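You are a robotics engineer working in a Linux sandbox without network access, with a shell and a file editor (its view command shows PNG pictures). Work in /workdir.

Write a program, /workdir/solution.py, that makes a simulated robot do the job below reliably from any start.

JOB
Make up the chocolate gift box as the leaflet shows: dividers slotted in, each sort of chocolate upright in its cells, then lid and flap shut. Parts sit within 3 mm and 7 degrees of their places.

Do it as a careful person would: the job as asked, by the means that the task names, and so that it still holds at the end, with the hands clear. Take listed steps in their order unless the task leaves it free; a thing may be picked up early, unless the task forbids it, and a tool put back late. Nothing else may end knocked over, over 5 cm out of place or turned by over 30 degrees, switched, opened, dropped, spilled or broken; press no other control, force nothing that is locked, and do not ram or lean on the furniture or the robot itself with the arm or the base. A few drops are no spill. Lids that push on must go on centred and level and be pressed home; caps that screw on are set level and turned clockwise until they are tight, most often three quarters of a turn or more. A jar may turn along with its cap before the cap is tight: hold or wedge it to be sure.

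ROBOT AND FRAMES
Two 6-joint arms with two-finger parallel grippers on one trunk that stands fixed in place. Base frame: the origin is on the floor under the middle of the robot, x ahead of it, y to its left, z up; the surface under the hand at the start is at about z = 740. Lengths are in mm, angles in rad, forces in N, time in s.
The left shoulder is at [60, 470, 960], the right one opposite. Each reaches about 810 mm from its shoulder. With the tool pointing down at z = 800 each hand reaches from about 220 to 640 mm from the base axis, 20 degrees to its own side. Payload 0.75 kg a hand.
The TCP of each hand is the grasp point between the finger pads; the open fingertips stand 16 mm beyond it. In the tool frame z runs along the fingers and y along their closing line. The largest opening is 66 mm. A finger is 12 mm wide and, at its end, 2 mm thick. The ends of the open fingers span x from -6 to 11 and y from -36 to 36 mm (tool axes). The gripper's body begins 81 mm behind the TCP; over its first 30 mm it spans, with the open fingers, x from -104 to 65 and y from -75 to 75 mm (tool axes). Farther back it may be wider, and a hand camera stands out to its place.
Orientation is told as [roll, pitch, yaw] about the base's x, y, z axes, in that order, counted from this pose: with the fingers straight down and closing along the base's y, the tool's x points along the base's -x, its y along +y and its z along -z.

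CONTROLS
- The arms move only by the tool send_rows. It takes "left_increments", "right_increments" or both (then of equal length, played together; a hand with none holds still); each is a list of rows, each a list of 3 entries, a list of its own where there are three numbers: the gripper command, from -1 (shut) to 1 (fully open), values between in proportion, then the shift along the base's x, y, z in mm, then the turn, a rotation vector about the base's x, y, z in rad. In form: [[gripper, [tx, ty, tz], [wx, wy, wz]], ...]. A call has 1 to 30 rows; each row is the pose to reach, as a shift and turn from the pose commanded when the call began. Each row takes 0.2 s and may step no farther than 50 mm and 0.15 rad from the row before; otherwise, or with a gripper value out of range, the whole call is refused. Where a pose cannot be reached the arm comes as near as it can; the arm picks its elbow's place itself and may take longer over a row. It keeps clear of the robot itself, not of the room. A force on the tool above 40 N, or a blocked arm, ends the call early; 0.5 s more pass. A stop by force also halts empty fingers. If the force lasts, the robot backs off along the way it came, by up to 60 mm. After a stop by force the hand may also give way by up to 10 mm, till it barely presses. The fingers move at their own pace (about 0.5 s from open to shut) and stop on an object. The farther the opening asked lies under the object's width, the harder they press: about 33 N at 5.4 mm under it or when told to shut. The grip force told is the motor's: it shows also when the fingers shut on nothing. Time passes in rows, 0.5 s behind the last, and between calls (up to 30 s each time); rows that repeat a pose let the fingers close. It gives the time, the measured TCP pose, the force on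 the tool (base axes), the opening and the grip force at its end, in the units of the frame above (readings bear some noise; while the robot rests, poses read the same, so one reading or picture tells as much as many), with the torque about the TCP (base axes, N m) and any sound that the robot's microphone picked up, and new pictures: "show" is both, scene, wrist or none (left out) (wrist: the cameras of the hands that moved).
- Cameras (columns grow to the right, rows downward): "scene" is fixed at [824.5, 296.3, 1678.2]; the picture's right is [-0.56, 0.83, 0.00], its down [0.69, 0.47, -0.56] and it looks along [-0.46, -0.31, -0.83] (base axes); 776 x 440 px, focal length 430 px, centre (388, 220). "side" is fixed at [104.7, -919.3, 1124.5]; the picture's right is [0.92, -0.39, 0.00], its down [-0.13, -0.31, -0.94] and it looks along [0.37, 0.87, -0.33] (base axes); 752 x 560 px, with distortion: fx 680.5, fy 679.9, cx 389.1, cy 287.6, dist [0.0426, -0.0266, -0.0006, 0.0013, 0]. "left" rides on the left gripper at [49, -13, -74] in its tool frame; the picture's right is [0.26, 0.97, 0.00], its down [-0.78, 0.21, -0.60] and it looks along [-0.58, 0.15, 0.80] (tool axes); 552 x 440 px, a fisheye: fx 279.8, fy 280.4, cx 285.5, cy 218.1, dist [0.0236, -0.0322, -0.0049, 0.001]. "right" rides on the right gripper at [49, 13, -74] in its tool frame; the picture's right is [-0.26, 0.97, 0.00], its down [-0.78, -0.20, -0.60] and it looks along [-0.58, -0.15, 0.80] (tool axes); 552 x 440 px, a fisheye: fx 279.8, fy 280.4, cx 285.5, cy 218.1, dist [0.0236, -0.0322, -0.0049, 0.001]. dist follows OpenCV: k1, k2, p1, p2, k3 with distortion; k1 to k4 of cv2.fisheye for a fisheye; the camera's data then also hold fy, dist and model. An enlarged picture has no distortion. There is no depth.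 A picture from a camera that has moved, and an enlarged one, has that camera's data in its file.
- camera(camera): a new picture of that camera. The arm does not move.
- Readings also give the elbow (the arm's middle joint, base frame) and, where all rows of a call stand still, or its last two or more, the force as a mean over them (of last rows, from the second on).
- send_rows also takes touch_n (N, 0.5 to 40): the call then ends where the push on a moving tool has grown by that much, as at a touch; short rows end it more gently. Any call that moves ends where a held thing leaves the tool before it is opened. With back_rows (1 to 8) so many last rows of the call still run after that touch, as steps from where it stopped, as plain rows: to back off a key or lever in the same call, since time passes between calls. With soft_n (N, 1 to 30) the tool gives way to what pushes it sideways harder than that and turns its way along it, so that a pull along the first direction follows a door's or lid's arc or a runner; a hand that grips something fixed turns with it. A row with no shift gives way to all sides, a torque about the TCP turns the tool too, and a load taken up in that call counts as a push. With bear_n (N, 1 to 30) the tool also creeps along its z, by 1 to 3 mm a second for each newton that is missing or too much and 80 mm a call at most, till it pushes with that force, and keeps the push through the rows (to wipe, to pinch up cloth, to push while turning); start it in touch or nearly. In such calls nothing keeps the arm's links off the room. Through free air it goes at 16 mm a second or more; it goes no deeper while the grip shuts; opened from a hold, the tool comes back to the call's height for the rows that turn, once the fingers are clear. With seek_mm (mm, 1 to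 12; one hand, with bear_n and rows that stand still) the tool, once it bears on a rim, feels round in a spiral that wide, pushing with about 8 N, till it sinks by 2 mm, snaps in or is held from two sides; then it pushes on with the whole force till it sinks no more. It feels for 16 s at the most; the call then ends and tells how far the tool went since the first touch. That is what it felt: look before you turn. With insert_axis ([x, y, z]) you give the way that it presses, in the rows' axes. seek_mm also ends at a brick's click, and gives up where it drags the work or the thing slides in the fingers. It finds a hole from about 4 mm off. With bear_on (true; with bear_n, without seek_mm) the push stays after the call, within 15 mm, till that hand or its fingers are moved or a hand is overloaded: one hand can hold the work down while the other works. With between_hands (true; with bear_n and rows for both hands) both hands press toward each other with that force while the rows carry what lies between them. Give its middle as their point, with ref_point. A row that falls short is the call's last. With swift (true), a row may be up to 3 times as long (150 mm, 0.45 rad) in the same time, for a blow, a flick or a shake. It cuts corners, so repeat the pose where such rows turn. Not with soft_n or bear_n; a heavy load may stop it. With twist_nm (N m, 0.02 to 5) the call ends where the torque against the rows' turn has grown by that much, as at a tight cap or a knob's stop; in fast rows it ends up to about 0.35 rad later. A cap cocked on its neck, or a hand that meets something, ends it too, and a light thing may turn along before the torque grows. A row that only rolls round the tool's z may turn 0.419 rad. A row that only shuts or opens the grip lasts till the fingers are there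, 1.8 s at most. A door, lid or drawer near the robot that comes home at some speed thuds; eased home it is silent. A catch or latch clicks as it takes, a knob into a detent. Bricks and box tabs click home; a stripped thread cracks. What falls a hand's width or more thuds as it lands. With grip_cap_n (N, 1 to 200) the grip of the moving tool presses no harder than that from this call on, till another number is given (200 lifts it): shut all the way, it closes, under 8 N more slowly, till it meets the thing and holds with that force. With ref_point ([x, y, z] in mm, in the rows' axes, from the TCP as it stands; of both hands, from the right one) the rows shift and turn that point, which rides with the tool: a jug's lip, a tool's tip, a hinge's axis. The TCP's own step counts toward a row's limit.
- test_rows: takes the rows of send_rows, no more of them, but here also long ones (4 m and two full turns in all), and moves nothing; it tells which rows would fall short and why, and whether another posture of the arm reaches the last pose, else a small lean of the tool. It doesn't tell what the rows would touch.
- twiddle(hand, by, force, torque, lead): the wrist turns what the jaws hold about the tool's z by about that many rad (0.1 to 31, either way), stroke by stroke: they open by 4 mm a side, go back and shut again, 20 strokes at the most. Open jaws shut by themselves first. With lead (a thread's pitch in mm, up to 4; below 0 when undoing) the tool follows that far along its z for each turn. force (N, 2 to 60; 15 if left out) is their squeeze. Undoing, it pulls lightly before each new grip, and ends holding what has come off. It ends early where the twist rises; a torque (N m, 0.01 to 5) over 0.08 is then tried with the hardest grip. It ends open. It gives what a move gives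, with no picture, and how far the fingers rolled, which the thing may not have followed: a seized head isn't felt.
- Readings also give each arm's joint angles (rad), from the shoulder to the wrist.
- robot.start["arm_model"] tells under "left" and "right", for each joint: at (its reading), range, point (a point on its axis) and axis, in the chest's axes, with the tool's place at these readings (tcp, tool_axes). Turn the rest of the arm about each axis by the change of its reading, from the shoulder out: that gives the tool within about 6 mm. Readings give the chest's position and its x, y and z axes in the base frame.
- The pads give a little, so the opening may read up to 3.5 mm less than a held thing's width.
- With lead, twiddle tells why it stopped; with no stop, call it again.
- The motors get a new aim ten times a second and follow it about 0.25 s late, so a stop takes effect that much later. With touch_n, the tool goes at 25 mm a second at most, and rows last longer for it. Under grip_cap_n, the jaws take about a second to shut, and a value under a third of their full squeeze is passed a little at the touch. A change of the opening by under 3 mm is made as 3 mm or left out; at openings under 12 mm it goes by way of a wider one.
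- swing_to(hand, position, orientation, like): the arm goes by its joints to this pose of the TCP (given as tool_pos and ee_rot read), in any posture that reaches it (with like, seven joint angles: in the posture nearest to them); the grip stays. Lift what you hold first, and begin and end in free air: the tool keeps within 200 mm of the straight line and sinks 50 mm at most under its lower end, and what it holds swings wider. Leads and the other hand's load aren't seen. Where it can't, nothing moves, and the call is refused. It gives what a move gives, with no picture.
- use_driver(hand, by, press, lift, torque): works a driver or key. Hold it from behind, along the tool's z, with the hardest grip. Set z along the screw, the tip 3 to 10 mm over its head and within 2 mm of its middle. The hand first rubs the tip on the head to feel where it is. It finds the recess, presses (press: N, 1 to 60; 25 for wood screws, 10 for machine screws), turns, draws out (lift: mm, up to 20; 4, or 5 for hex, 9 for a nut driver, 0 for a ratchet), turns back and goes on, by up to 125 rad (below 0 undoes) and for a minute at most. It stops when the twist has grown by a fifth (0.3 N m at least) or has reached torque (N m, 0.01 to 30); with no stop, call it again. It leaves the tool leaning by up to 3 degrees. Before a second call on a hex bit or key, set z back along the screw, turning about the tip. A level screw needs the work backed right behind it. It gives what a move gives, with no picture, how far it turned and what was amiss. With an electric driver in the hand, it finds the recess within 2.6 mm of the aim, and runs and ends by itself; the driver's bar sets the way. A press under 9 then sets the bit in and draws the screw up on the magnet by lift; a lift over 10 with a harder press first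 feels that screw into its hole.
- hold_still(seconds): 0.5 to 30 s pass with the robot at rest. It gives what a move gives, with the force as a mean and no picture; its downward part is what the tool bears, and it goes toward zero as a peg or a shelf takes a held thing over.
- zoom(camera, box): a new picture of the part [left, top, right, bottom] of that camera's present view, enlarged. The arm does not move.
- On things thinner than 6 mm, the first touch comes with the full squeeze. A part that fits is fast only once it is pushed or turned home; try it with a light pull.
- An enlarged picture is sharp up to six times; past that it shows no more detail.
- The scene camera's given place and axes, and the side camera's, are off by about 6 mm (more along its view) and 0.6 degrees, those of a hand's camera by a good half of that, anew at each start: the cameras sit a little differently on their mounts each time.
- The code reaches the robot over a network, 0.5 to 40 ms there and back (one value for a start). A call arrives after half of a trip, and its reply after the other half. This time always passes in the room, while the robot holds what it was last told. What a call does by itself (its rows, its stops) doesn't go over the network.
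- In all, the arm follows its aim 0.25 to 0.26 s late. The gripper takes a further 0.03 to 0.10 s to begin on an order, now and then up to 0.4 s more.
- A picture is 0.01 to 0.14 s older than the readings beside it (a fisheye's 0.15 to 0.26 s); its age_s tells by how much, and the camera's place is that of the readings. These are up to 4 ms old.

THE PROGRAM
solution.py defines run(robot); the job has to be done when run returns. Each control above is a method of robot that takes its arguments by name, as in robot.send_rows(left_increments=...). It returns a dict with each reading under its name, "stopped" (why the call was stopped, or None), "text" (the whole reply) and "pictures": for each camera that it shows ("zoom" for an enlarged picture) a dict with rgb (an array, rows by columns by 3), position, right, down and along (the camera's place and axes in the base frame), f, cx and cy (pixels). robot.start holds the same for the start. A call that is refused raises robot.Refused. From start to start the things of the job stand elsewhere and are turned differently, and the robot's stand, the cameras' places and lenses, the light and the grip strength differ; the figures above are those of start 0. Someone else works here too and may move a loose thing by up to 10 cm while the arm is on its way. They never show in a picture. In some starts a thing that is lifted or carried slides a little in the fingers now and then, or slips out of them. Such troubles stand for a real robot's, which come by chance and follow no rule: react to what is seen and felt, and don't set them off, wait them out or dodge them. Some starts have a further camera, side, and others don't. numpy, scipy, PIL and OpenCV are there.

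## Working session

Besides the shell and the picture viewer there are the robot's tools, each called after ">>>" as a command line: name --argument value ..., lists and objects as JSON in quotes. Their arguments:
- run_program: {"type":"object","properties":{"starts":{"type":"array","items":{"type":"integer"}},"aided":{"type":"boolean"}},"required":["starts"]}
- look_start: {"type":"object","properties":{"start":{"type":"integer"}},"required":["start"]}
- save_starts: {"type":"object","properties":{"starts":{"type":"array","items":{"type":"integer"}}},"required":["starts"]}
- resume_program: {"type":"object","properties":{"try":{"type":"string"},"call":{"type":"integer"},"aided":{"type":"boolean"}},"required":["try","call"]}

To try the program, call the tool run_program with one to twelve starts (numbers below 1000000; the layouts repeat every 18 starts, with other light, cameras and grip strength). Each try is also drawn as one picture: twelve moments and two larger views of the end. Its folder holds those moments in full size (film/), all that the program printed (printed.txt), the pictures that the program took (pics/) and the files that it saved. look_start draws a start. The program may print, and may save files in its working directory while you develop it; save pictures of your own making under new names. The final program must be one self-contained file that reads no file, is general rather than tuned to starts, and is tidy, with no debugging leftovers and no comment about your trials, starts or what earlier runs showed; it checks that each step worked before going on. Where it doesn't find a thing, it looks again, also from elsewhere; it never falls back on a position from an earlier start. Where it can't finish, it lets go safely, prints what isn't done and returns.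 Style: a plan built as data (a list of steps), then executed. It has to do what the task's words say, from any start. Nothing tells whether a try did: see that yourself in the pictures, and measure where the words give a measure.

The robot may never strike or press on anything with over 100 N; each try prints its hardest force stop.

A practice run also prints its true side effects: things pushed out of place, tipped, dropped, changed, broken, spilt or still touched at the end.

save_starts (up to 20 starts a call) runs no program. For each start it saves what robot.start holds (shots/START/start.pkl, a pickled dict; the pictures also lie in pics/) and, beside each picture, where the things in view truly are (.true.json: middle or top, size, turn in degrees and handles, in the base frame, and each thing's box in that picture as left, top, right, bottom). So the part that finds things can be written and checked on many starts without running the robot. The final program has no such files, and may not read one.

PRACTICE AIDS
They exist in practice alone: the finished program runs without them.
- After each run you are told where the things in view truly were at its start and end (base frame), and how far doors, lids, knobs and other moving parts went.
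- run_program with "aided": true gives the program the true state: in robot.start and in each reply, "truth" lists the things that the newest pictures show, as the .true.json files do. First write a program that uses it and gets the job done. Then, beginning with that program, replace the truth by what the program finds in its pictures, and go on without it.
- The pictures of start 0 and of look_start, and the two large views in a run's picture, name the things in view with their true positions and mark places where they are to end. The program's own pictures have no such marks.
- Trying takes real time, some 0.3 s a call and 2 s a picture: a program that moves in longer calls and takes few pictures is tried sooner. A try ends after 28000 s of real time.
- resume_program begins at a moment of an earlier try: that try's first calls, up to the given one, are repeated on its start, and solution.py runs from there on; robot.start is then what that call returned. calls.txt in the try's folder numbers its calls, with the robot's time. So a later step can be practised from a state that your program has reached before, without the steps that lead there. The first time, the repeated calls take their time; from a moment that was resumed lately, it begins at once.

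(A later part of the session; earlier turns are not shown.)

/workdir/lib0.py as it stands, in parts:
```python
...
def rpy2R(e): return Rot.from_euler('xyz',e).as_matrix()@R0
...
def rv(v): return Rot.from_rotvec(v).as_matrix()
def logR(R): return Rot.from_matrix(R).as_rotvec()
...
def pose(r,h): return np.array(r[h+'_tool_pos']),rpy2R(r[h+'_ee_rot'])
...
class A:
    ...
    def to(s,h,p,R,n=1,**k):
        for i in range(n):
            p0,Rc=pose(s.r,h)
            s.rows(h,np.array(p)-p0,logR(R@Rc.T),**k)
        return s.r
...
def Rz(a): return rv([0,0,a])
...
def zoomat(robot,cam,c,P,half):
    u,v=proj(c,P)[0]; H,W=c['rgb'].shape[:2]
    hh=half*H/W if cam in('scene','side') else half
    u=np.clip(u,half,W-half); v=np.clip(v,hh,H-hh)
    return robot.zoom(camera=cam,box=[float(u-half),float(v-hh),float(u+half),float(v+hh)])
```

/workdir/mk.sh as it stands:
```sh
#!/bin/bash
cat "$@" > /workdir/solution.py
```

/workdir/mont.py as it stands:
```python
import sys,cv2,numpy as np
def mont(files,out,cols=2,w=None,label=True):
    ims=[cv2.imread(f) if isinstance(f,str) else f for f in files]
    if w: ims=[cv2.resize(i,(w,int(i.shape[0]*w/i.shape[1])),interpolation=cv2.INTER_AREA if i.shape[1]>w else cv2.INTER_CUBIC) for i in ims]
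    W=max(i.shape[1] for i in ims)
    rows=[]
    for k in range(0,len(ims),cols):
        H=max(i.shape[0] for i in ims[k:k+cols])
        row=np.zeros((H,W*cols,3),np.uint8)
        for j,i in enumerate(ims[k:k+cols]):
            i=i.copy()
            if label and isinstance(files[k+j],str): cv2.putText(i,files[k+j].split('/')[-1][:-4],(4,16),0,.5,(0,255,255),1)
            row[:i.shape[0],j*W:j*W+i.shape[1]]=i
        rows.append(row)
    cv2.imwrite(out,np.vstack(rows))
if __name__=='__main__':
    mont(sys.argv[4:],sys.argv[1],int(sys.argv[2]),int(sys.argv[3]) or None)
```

View /workdir/v/a.png

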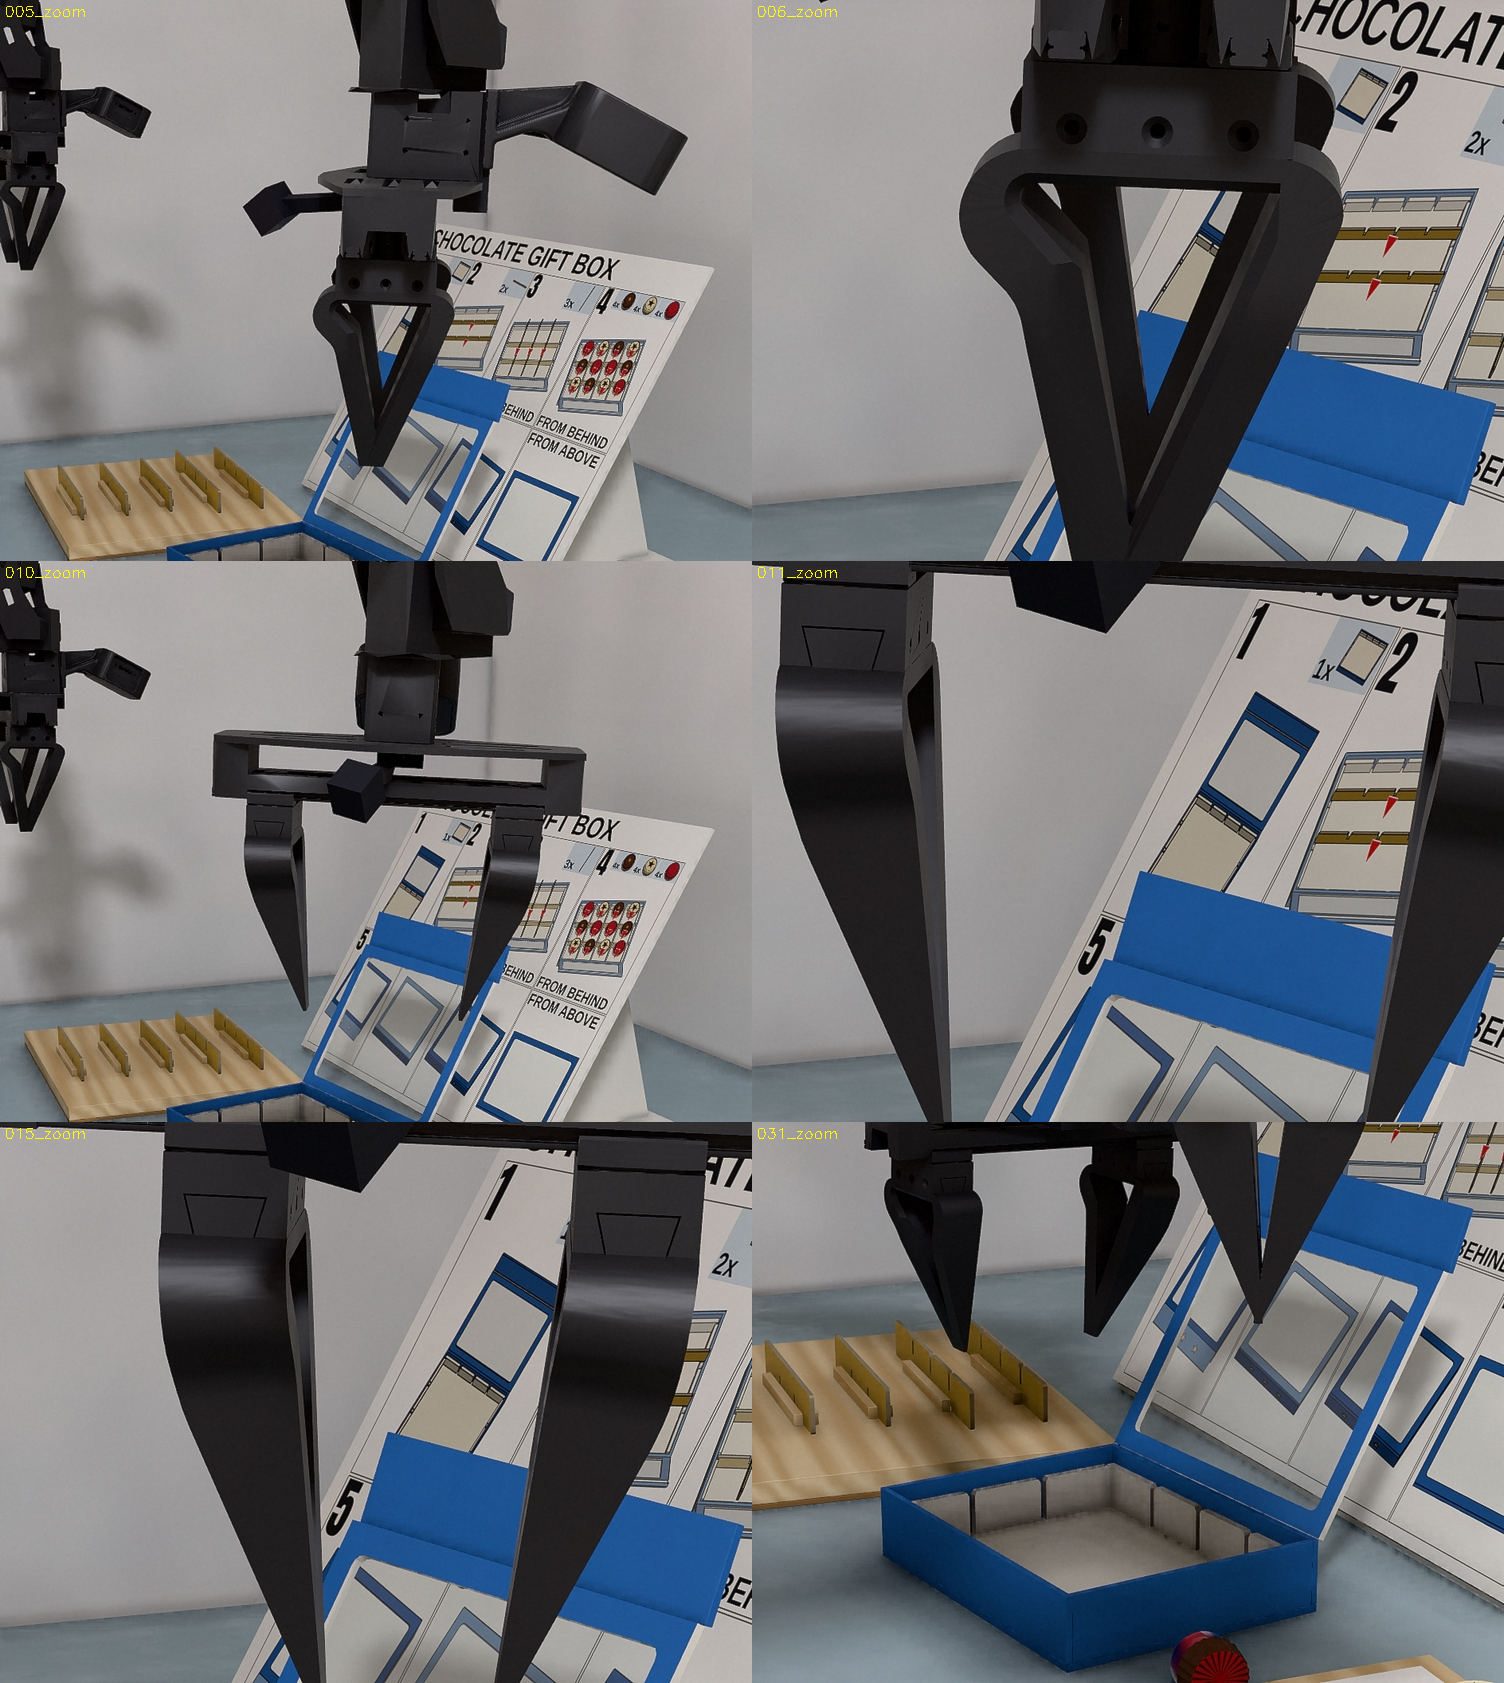

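View /workdir/v/b.png

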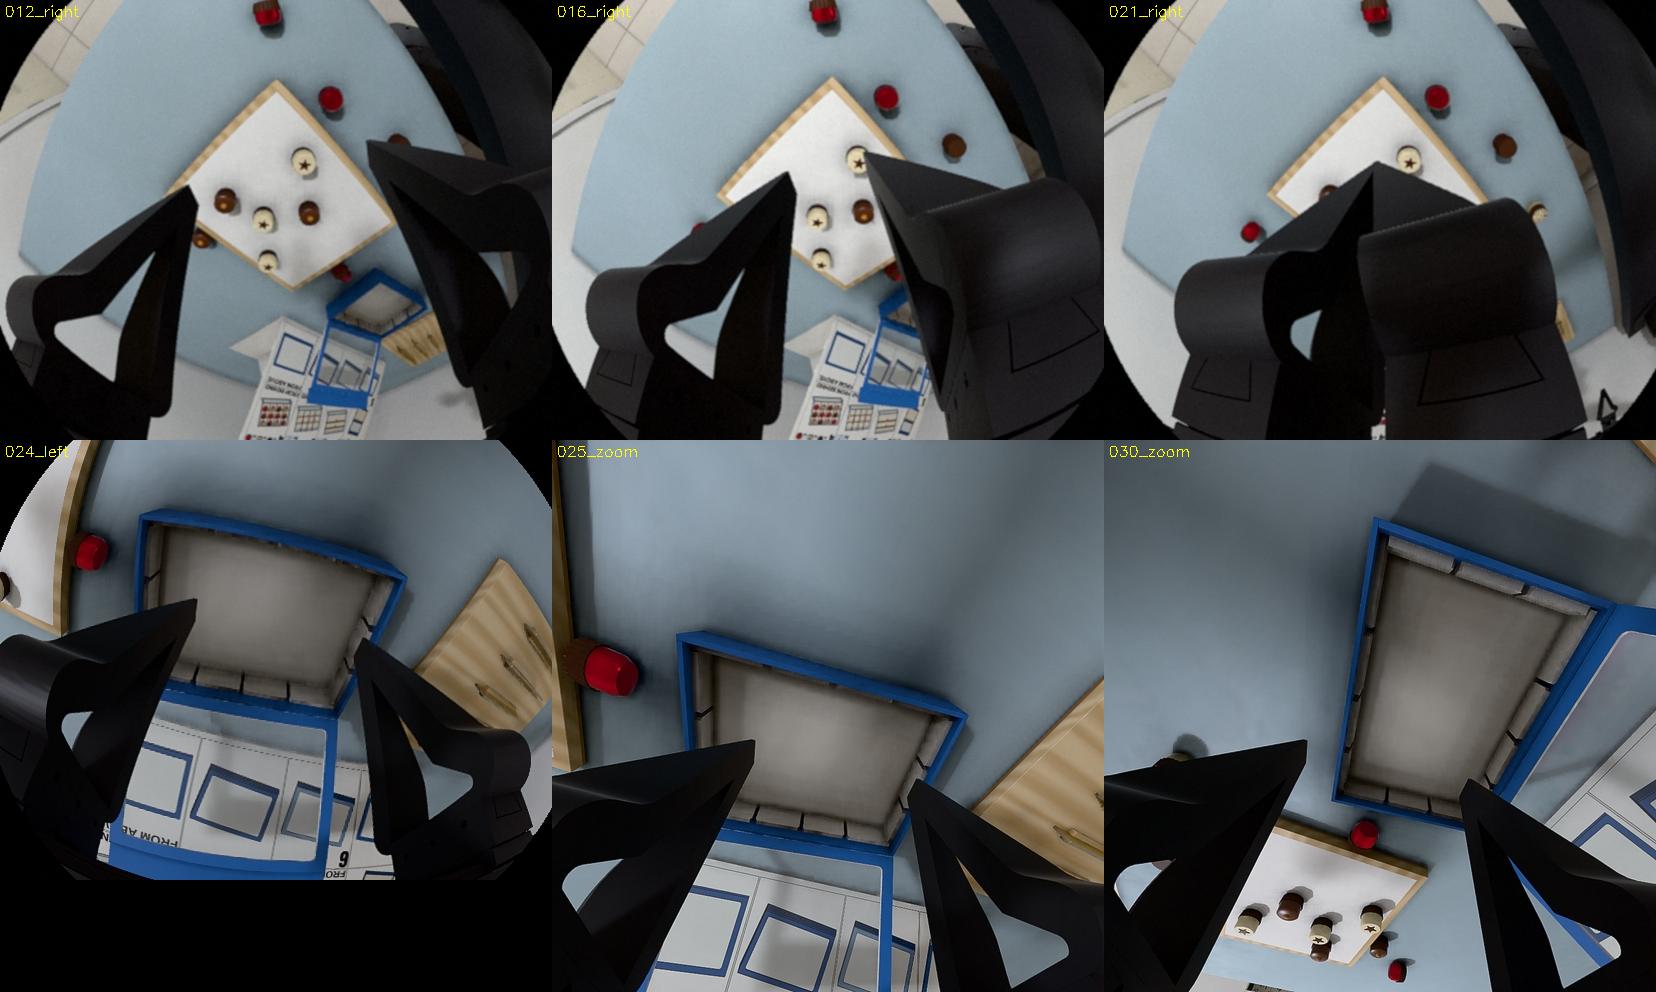

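```bash
cd /workdir
cat > e3.py <<'EOF'
def run(robot):
    a=A(robot); S=robot.start['pictures']; D=[]
    rng=np.random.default_rng(0)
    def snap(h,tag,box=(100,0,460,360)):
        z=robot.zoom(camera=h,box=list(box)); D.append((h,tag,{k:v for k,v in a.r.items() if k!='pictures'},z['pictures']['zoom']))
    a.to('right',[350,-400,1000],rpy2R([0,0,0]),n=1)
    for P in ([476,-288,767],[426,-252,767],[310,-347,753],[500,20,760],[510,300,766]):
        z=zoomat(robot,'side',S['side'],P,45); D.append(('side','det',None,z['pictures']['zoom']))
    a.to('left',[420,330,1000],rpy2R([0,0,0]))
    a.to('left',[470,330,815],rpy2R([0,-0.5,-0.05]),n=2); snap('left','rack',(130,20,430,320))
    a.to('left',[330,332,815],rpy2R([0,-0.6,-0.05]),n=2); snap('left','rack',(130,20,430,320))
    a.to('left',[449,300,830],rpy2R([0,0,1.52]),n=2); snap('left','rack')
    a.to('left',[400,250,950],rpy2R([0,0,0.3]))
    a.to('left',[450,30,900],rpy2R([0,-0.2,0.17]))
    a.to('left',[460,30,800],rpy2R([0,-0.45,0.17]),n=2); snap('left','liner',(200,100,360,260)); snap('left','box')
    for h,sg in (('left',1),('right',-1)):
        for i in range(16):
            p=np.array([440,30+sg*15,870])+rng.uniform(-1,1,3)*[25,30,25]
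            e=np.array([0,-0.1,0.17])+rng.uniform(-1,1,3)*[.15,.15,1.0]
            R=rv(np.cross([0,0,-1.],[.7,-sg*.7,0])*(0.15 if sg>0 else .3))@rpy2R(e)
            a.to(h,p,R); snap(h,'box')
        a.to(h,[400,sg*100,950],rpy2R([0,0,0])); a.to(h,[350,sg*350,1000],rpy2R([0,0,0]))
        if h=='left': a.to('right',[400,-100,950],rpy2R([0,0,0]))
    pickle.dump((D,a.log),open('log.pkl','wb'))
EOF
./mk.sh lib0.py e3.py
```

```text
(no output)
```

>>> run_program --starts '[0]'

```text
start 0: the program ran to its end; ended at 90 s after 91 calls; force stops 0; side effects: none; picture: runs/007_start0/film.png
truly, at the start (base frame, mm): chocolate gift box middle [475.0, 34.0, 757.0], turned -80.0 degrees; long divider middle [532.0, 323.0, 766.0], turned -93.0 degrees; long divider middle [491.0, 326.0, 766.0], turned -93.0 degrees; short divider middle [449.0, 328.0, 766.0], turned -93.0 degrees; short divider middle [407.0, 330.0, 766.0], turned -93.0 degrees; short divider middle [365.0, 332.0, 766.0], turned -93.0 degrees; foiled chocolate middle [636.0, -387.0, 753.0], turned -88.0 degrees; star chocolate middle [476.0, -288.0, 767.0], turned 47.0 degrees; nut chocolate middle [491.0, -343.0, 767.0], turned 0.0 degrees; star chocolate middle [287.0, -111.0, 752.0], turned 23.0 degrees; nut chocolate middle [426.0, -252.0, 767.0], turned -105.0 degrees; foiled chocolate middle [310.0, -347.0, 753.0], turned 58.0 degrees; foiled chocolate middle [296.0, -467.0, 753.0], turned 146.0 degrees; nut chocolate middle [575.0, -321.0, 752.0], turned 78.0 degrees; star chocolate middle [382.0, -315.0, 767.0], turned 129.0 degrees; nut chocolate middle [278.0, -242.0, 752.0], turned -123.0 degrees
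truly, at the end (base frame, mm): chocolate gift box middle [475.0, 34.0, 757.0], turned -80.0 degrees; long divider middle [532.0, 323.0, 766.0], turned -93.0 degrees; long divider middle [491.0, 326.0, 766.0], turned -93.0 degrees; short divider middle [449.0, 328.0, 766.0], turned -93.0 degrees; short divider middle [407.0, 330.0, 766.0], turned -93.0 degrees; short divider middle [365.0, 332.0, 766.0], turned -93.0 degrees; foiled chocolate middle [636.0, -387.0, 753.0], turned -88.0 degrees; star chocolate middle [476.0, -288.0, 767.0], turned 47.0 degrees; nut chocolate middle [491.0, -343.0, 767.0], turned 0.0 degrees; star chocolate middle [287.0, -111.0, 752.0], turned 23.0 degrees; nut chocolate middle [426.0, -252.0, 767.0], turned -105.0 degrees; foiled chocolate middle [310.0, -347.0, 753.0], turned 58.0 degrees; foiled chocolate middle [296.0, -467.0, 753.0], turned 146.0 degrees; nut chocolate middle [575.0, -321.0, 752.0], turned 78.0 degrees; star chocolate middle [382.0, -315.0, 767.0], turned 129.0 degrees; nut chocolate middle [278.0, -242.0, 752.0], turned -123.0 degrees
```

```bash
cd /workdir; python3 - <<'EOF'
import pickle,cv2
from mont import mont
D,log=pickle.load(open('runs/007_start0/log.pkl','rb'))
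ims=[d[3]['rgb'][:,:,::-1] for d in D]
mont([i[:, 100:652] if k<5 else i for k,i in enumerate(ims[:9])],'v/a.png',3)
EOF
```

```text
(no output)
```

View /workdir/v/a.png

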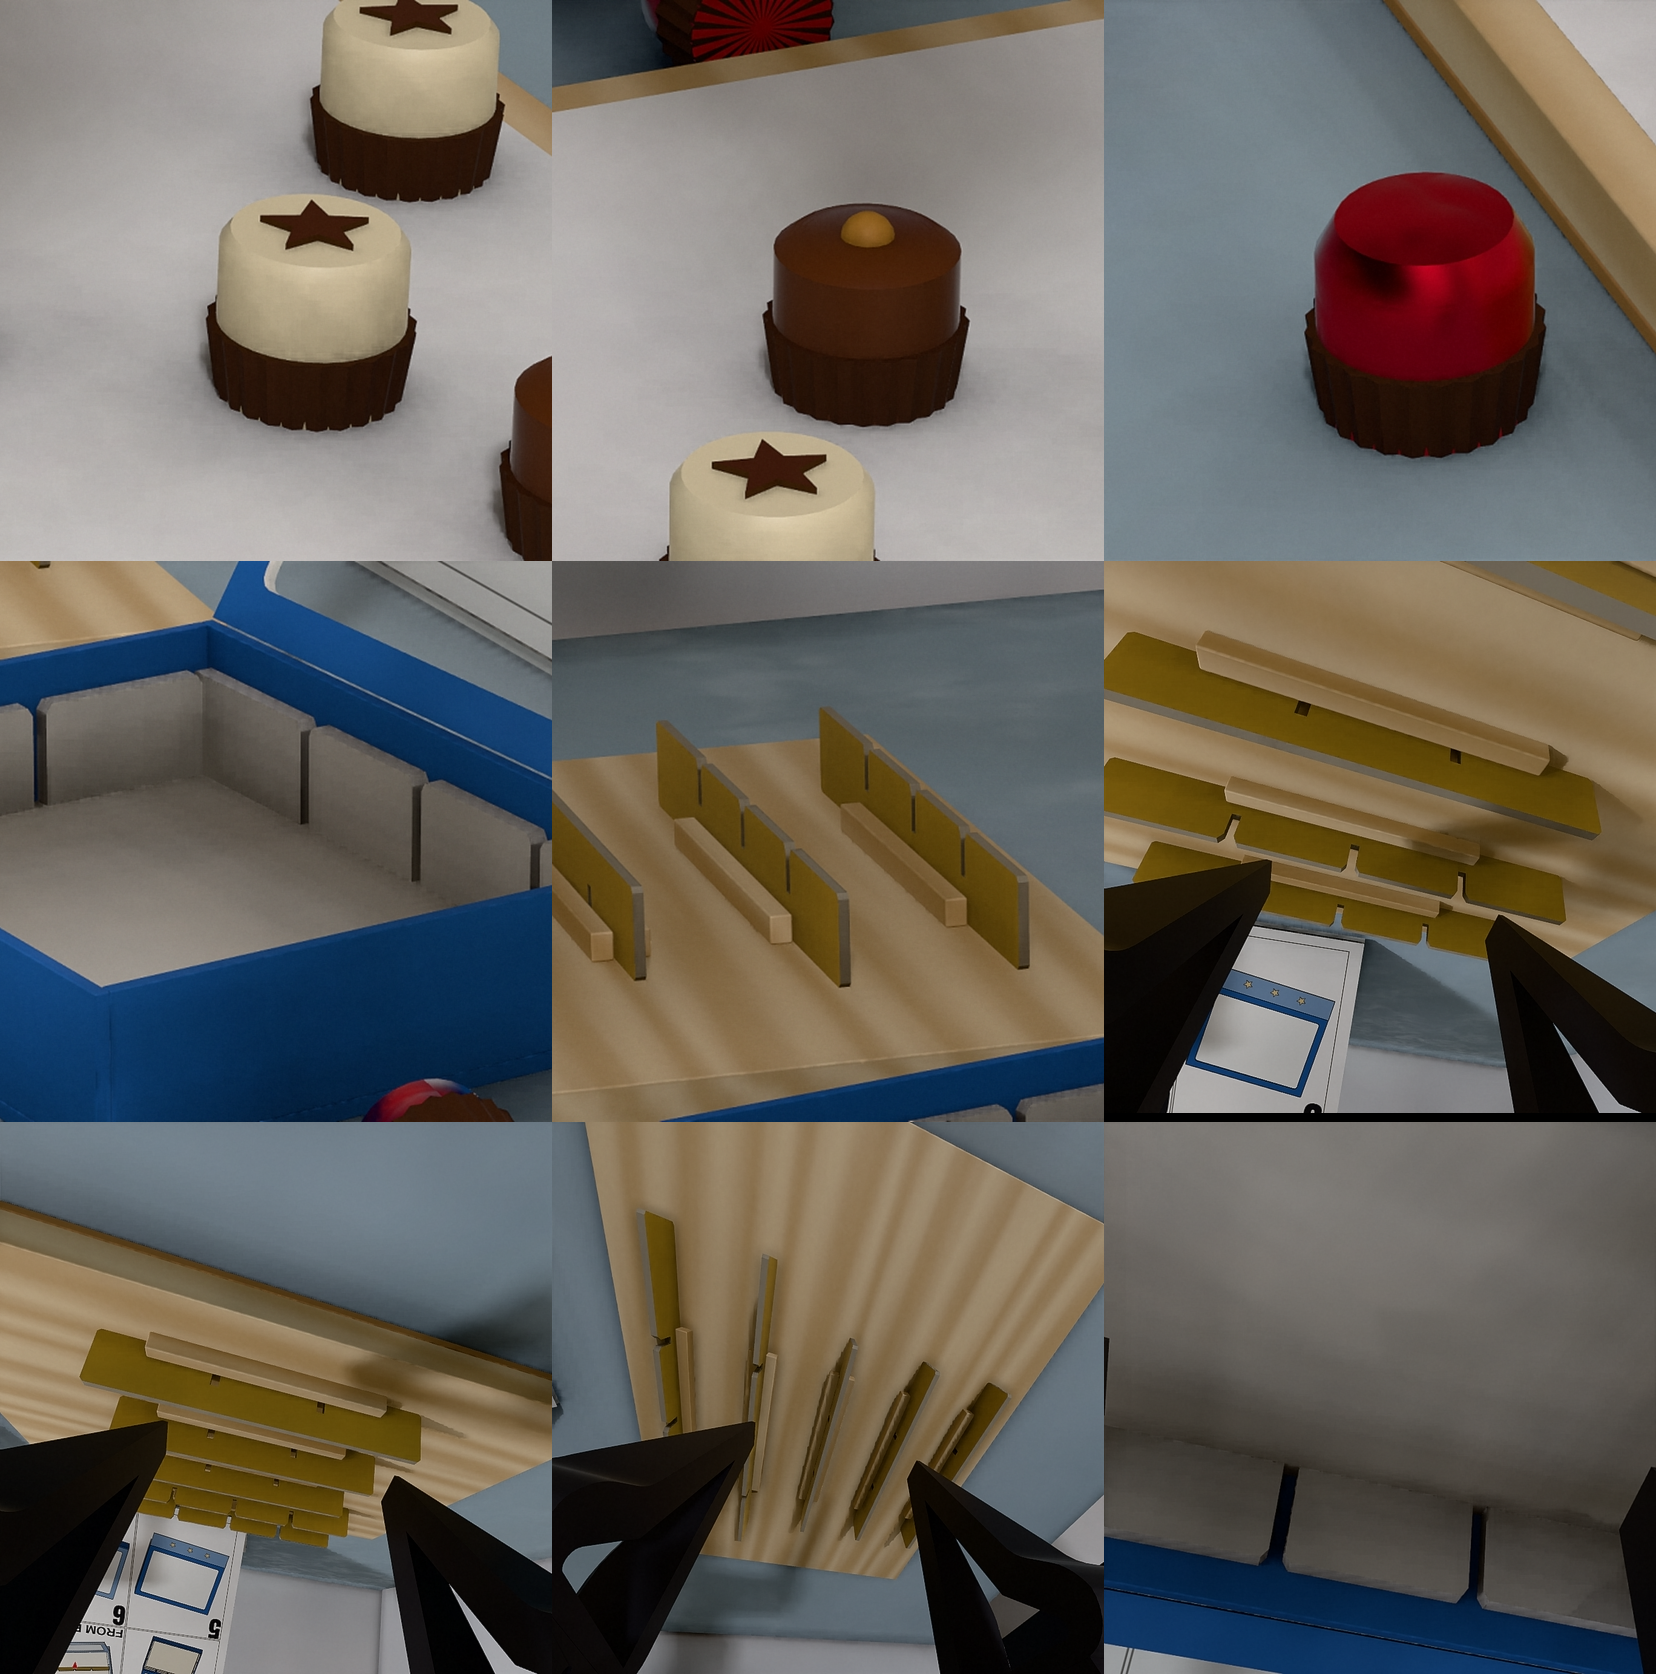

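```bash
cd /workdir; cat > vis0.py <<'EOF'
import numpy as np, cv2
from scipy.spatial.transform import Rotation as Rot
from scipy.optimize import least_squares
from lib0 import rv,logR,Rz,rpy2R,R2rpy,pose,fk
def T(R=np.eye(3),p=(0,0,0)):
    M=np.eye(4);M[:3,:3]=R;M[:3,3]=p;return M
inv=np.linalg.inv
def app(M,P): return np.asarray(P,float)@M[:3,:3].T+M[:3,3]
def camT(c):
    R=np.stack([c['right'],c['down'],c['along']],1); u,_,v=np.linalg.svd(R)
    return T(u@v,c['position'])
def px(c,X): return X[...,:2]/X[...,2:]*c['f']+[c['cx'],c['cy']]
def rays(c,uv):
    d=np.concatenate([(uv-[c['cx'],c['cy']])/c['f'],np.ones(uv.shape[:-1]+(1,))],-1); return d
def cast(boxes,o,d):
    lo,hi=boxes[:,0],boxes[:,1]
    with np.errstate(divide='ignore',invalid='ignore'):
        a=(lo[None]-o)/d[:,None];b=(hi[None]-o)/d[:,None]
    t0=np.minimum(a,b).max(2);t1=np.maximum(a,b).min(2)
    t=np.where((t1>=t0)&(t0>0),t0,np.inf);k=t.argmin(1);tt=t[np.arange(len(t)),k]
    return tt,np.where(np.isfinite(tt),k,-1)
def boxmodel(g):
    L,W,H,t,hl,tl=g
    B=[[[-L,-W,0],[L,-W+t,H]],[[-L,W-t,0],[L,W,H]],[[-L,-W,0],[-L+t,W,H]],[[L-t,-W,0],[L,W,H]]]
    l,w=L-t,W-t
    B+=[[[-l,-w,0],[l,-w+tl,hl]],[[-l,w-tl,0],[l,w,hl]],[[-l,-w,0],[-l+tl,w,hl]],[[l-tl,-w,0],[l,w,hl]],[[-l,-w,0],[l,w,3]]]
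    E=[]
    for (x,y,z) in ((L,W,H),(L,W,0),(l,w,H),(l,w,hl)):
        C=np.array([[-x,-y,z],[x,-y,z],[x,y,z],[-x,y,z]])
        for i in range(4):
            if i==2 and x==L: continue
            E.append((C[i],C[(i+1)%4]))
    for sx in(-1,1):
        for sy in(-1,1): E.append((np.array([sx*L,sy*W,0]),np.array([sx*L,sy*W,H])))
    return np.array(B,float),np.array([1,1,1,1,0,0,0,0,0,0]),np.array(E,float)
def blue(rgb):
    f=cv2.GaussianBlur(rgb.astype(np.float32),(0,0),.7); return (f[...,2]-f[...,0])/(f[...,2]+f[...,0]+12)
def samp(F,uv): 
    s=uv.shape[:-1]; uv=uv.reshape(-1,uv.shape[-2],2).astype(np.float32)
    return cv2.remap(F,uv[...,0],uv[...,1],cv2.INTER_LINEAR,borderMode=cv2.BORDER_REPLICATE).reshape(s)
def fingermask(c,hand,width):
    sg=-1 if hand=='left' else 1
    R=np.array([[-.26*sg,.97,0],[-.78,-.205*sg,-.6],[-.58,-.15*sg,.8]]).T;u,_,v=np.linalg.svd(R);M=inv(T(u@v,[49,13*sg,-74]))
    m=np.zeros(c['rgb'].shape[:2],np.uint8)
    for s in(-1,1):
        V=np.array([[x,s*(width/2+y),z] for (xs,ys,z) in (((-8,13),(-3,6),20),((-30,32),(1,32),-45)) for x in xs for y in ys])
        X=app(M,V);X[:,2]=np.maximum(X[:,2],5)
        cv2.fillConvexPoly(m,cv2.convexHull(px(c,X).astype(np.int32)),1)
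    return m
def points(c,M,g,mask,n=30):
    B,mat,E=boxmodel(g)
    s=(np.arange(n)+.5)/n
    idx=np.array([(i,k) for i in range(len(E)) for k in range(n) if np.linalg.norm(E[i,0]-E[i,1])>50 or k%5==2])
    P=E[idx[:,0],0]+(E[idx[:,0],1]-E[idx[:,0],0])*s[idx[:,1],None]
    Dr=E[idx[:,0],1]-E[idx[:,0],0];Dr/=np.linalg.norm(Dr,axis=1)[:,None]
    X=app(M,P);uv=px(c,X);tn=px(c,app(M,P+Dr*.1))-uv;tn/=np.linalg.norm(tn,axis=1)[:,None];nr=tn[:,::-1]*[1,-1]
    Mi=inv(M);o=Mi[:3,3]
    t,_=cast(B,o,P-o);ok=(t>.995)&(X[:,2]>10)
    a=mat[cast(B,o,rays(c,uv+1.5*nr)@Mi[:3,:3].T)[1]];b=mat[cast(B,o,rays(c,uv-1.5*nr)@Mi[:3,:3].T)[1]]
    H,W=c['rgb'].shape[:2]
    ok&=(a!=b)&(uv>3).all(1)&(uv<[W-4,H-4]).all(1)
    if mask is not None: ok&=samp(mask.astype(np.float32),uv[None])[0]<.1
    nr=nr*np.where(a>b,1,-1)[:,None]
    return P[ok],uv[ok],nr[ok],idx[ok]
def search(F,uv,nr,rng):
    s=np.arange(-rng-2,rng+2.01,.5);pr=samp(F,uv[:,None]+nr[:,None]*s[None,:,None])
    g=pr[:,4:]-pr[:,:-4];s=s[2:-2];k=(g*np.exp(-.5*(s/rng)**2))[:,1:-1].argmax(1)+1;i=np.arange(len(k))
    a,b,cc=g[i,k-1],g[i,k],g[i,k+1];d=np.clip(.5*(a-cc)/np.minimum(a-2*b+cc,-1e-6),-1,1)
    return s[k]+d*.5,b
def dT(x): return T(rv(x[3:]),x[:3])
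def fitbox(c,M,g,mask,ranges=(25,14,7,4,3)):
    F=blue(c['rgb'])
    for rng in ranges:
        P,uv,nr,idx=points(c,M,g,mask);d,st=search(F,uv,nr,rng);ok=st>.12
        q=uv+nr*d[:,None];P,q,nr,idx=P[ok],q[ok],nr[ok],idx[ok]
        res=lambda x:np.r_[((px(c,app(M@dT(x),P))-q)*nr).sum(1),x[:3]*.03,x[3:]*5]
        r=least_squares(res,np.zeros(6),loss='cauchy',f_scale=max(.4,rng/8),x_scale=[1,1,1,.01,.01,.01]);M=M@dT(r.x)
    return M,r.fun[:-6],(idx,q,nr)
def coarse(c,M,g,mask):
    B,mat,E=boxmodel(g);F=(blue(c['rgb'])>.42).astype(np.float32)
    F=cv2.resize(F,None,fx=.25,fy=.25,interpolation=cv2.INTER_AREA);F=cv2.GaussianBlur(F,(0,0),1)
    H,W=F.shape;uv=np.stack(np.meshgrid(np.arange(W),np.arange(H)),-1).reshape(-1,2)*4+1.5;Mi=inv(M)
    k=cast(B,Mi[:3,3],rays(c,uv)@Mi[:3,:3].T)[1];I=np.where(k<0,0,mat[k]*1.2-.2).reshape(H,W).astype(np.float32)
    r=cv2.matchTemplate(cv2.copyMakeBorder(F,20,20,20,20,0),I,cv2.TM_CCORR);d=(np.array(cv2.minMaxLoc(r)[3])-20)*4
    u=px(c,app(M,[0,0,30]));a=rays(c,u);b=rays(c,u+d);a/=np.linalg.norm(a);b/=np.linalg.norm(b)
    return T(rv(np.cross(a,b)))@M
def draw(c,M,g,mask=None):
    im=c['rgb'][:,:,::-1].copy()
    for u in points(c,M,g,mask)[1]: cv2.circle(im,tuple(int(round(x)) for x in u),1,(0,0,255),-1)
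    return im
EOF
cat > t1.py <<'EOF'
from vis0 import *
import pickle
from mont import mont
D,log=pickle.load(open('runs/007_start0/log.pkl','rb'))
g=np.array([87,66.5,35,3,25,3.5]);WB=T(Rz(np.radians(-80)),[475,34,740])
D=[d for d in D if d[1]=='box'][1:]
for it in range(2):
    out=[]
    for h,tag,r,c in D:
        m=fingermask(c,h,66);M=coarse(c,inv(camT(c))@WB,g,m);M,res,obs=fitbox(c,M,g,m);out.append((M,res,obs,m))
    def resid(x):
        gg=np.r_[87,x[:4],3.5];E=boxmodel(gg)[2];o=[]
        for k,((M,res,(idx,q,nr),m),d) in enumerate(zip(out,D)):
            P=E[idx[:,0],0]+(E[idx[:,0],1]-E[idx[:,0],0])*((idx[:,1,None]+.5)/30)
            o.append(((px(d[3],app(M@dT(x[4+6*k:10+6*k]),P))-q)*nr).sum(1))
        return np.concatenate(o)
    r=least_squares(resid,np.r_[g[1:5],np.zeros(6*len(D))],loss='cauchy',f_scale=.4,x_scale='jac',max_nfev=15);g=np.r_[87,r.x[:4],3.5];print(g.round(2),np.median(abs(r.fun)))
np.set_printoptions(precision=1,suppress=True,linewidth=150)
S=[]
for (M,res,obs,m),(h,tag,r,c) in zip(out,D):
    C=WB@inv(M);C0=camT(c);p,R=pose(r,h);X=inv(C0)@T(R,p);Tt=C@X
    print(h,len(res),round(np.mean(abs(res)<1),2),Tt[:3,3]-p,np.degrees(logR(Tt[:3,:3]@R.T)),np.array(r[h+'_joint angles']))
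    S.append((h,r,C,C0))
pickle.dump(S,open('kin0.pkl','wb'))
mont([draw(D[k][3],out[k][0],g,out[k][3]) for k in (0,5,10,18,22,28)],'v/a.png',3)
EOF
python3 t1.py
```

```text
[87.   66.87 34.24  3.4  26.24  3.5 ] 0.20638090551437366
[87.   66.87 34.1   3.41 26.13  3.5 ] 0.20901801558982228
left 177 0.92 [-2.5  0.8  2.4] [-0.   2.5  0. ] [ 0.9  0.8  0.   1.1 -0.1  1.   1.9]
left 190 0.78 [-4.4 12.9  2.5] [0.5 2.4 1.3] [ 0.8  0.8  0.   1.  -0.1  1.3  0.1]
left 166 0.92 [-7.5  6.   2.5] [ 0.4  1.9 -1.3] [ 0.8  0.8  0.   0.8 -0.   1.3  1.1]
left 153 0.95 [-5.2  3.8  1.5] [0.2 2.6 0.2] [ 0.9  0.7  0.   1.3 -0.   0.9  1.4]
left 200 0.92 [-6.4  2.3  2.1] [ 0.4  2.3 -0. ] [ 0.9  0.9  0.   0.7 -0.1  1.6  1.4]
left 139 0.94 [-5.9  8.4  2.9] [0.9 2.4 1.1] [ 0.9  0.8  0.   1.  -0.1  1.1  0.7]
left 165 0.88 [-7.4  2.3 -3.2] [1.5 1.7 0.1] [ 0.8  0.6  0.   1.2 -0.   1.   0.6]
left 196 0.95 [-6.   4.7  1.6] [ 0.1  2.5 -0.4] [ 0.9  0.8  0.   0.9 -0.2  1.3  1.4]
left 156 0.9 [-4.   9.8  2.9] [0.9 1.7 0.9] [0.8 0.7 0.  1.2 0.1 1.2 0.1]
left 197 0.91 [-4.7 15.1 -0.9] [0.9 3.  0.6] [ 0.9  0.7  0.   1.2 -0.2  0.9  0.3]
left 164 0.96 [-5.6  3.9  1.9] [ 0.3  2.3 -0.6] [ 0.9  0.8  0.   1.  -0.2  1.2  1.5]
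left 172 0.94 [-2.6 -1.1  1.2] [ 0.5  2.3 -0.2] [ 0.9  0.6  0.   1.4 -0.1  0.9  2. ]
left 191 0.93 [-4.2 -1.4  0.5] [-0.3  1.5 -0.4] [ 0.8  0.6  0.   1.2 -0.1  1.1  2. ]
left 218 0.92 [-6.7  1.9  1.6] [-0.2  2.2  0.7] [ 0.8  0.8  0.   0.9 -0.1  1.3  1.6]
left 183 0.93 [-0.9  1.9  0.3] [-1.2  2.8  1.3] [ 0.9  0.8  0.   0.9 -0.2  1.4  1.6]
left 161 0.95 [-5.1 -2.6  6.2] [ 0.1  1.9 -0.9] [0.8 0.8 0.  1.  0.1 1.3 1.8]
right 180 0.91 [  3.6 -10.6   0. ] [-0.5  3.1 -2.1] [ 1.   0.8  0.   1.  -0.2  1.   1.4]
right 180 0.93 [ 0.3 -2.7 -1.3] [ 0.3  2.8 -3.6] [ 0.9  0.9  0.   0.8  0.   1.  -0.1]
right 206 0.91 [ 2.2 -4.8 -1.5] [-0.1  1.3 -1.5] [ 1.   1.1  0.   0.3 -0.1  1.6  1.8]
right 210 0.87 [-3.  -2.8 -1.3] [-0.3  1.7 -2.3] [ 0.9  1.2  0.   0.2 -0.   1.6  1.6]
right 201 0.95 [ 4.5 -3.6 -1.5] [ 0.3  2.7 -3.8] [ 1.   0.8  0.   1.  -0.2  1.   1.4]
right 184 0.92 [ 1.9 -3.  -0.6] [ 0.6  2.7 -3.3] [ 0.9  0.8  0.   1.  -0.1  1.   0.7]
right 169 0.95 [ 1.8 -5.1 -1.2] [ 0.4  2.3 -3.1] [ 0.9  0.9  0.   0.8 -0.1  1.1  0.5]
right 184 0.9 [ 2.6 -3.1 -1.1] [ 0.   1.9 -2.4] [ 0.9  0.9  0.   0.8 -0.1  1.1  1.4]
right 185 0.95 [ 1.6 -1.7 -0.3] [ 0.1  2.8 -2.7] [0.9 0.9 0.  1.  0.1 0.9 0. ]
right 153 0.82 [ 4.9 -1.2  0.8] [-0.5  3.8 -2.6] [ 1.   0.7  0.   1.3 -0.1  0.7  0.4]
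right 182 0.93 [ 0.8 -4.9 -4. ] [ 1.4  2.1 -1.7] [ 0.9  0.8  0.   0.9 -0.3  1.2  1. ]
right 189 0.9 [ 2.2 -2.9 -2.3] [ 0.2  2.5 -2.5] [ 1.   0.8  0.   1.  -0.1  0.9  0.1]
right 157 0.94 [ 4.1 -3.8 -1. ] [ 0.1  2.2 -2. ] [ 1.   0.8  0.   1.1 -0.3  0.8  1.5]
right 243 0.84 [ 1.  -2.7 -0.5] [ 0.1  2.6 -2.4] [0.8 1.  0.  0.5 0.2 1.3 0.2]
right 141 0.94 [ 3.2 -5.3 -1.7] [ 1.   2.4 -2.1] [ 0.9  0.8  0.   1.  -0.1  1.   1.4]
right 175 0.9 [ 4.5 -5.6 -2.4] [ 0.6  3.  -3.7] [ 1.   0.8  0.   1.  -0.2  0.9  0.9]
```

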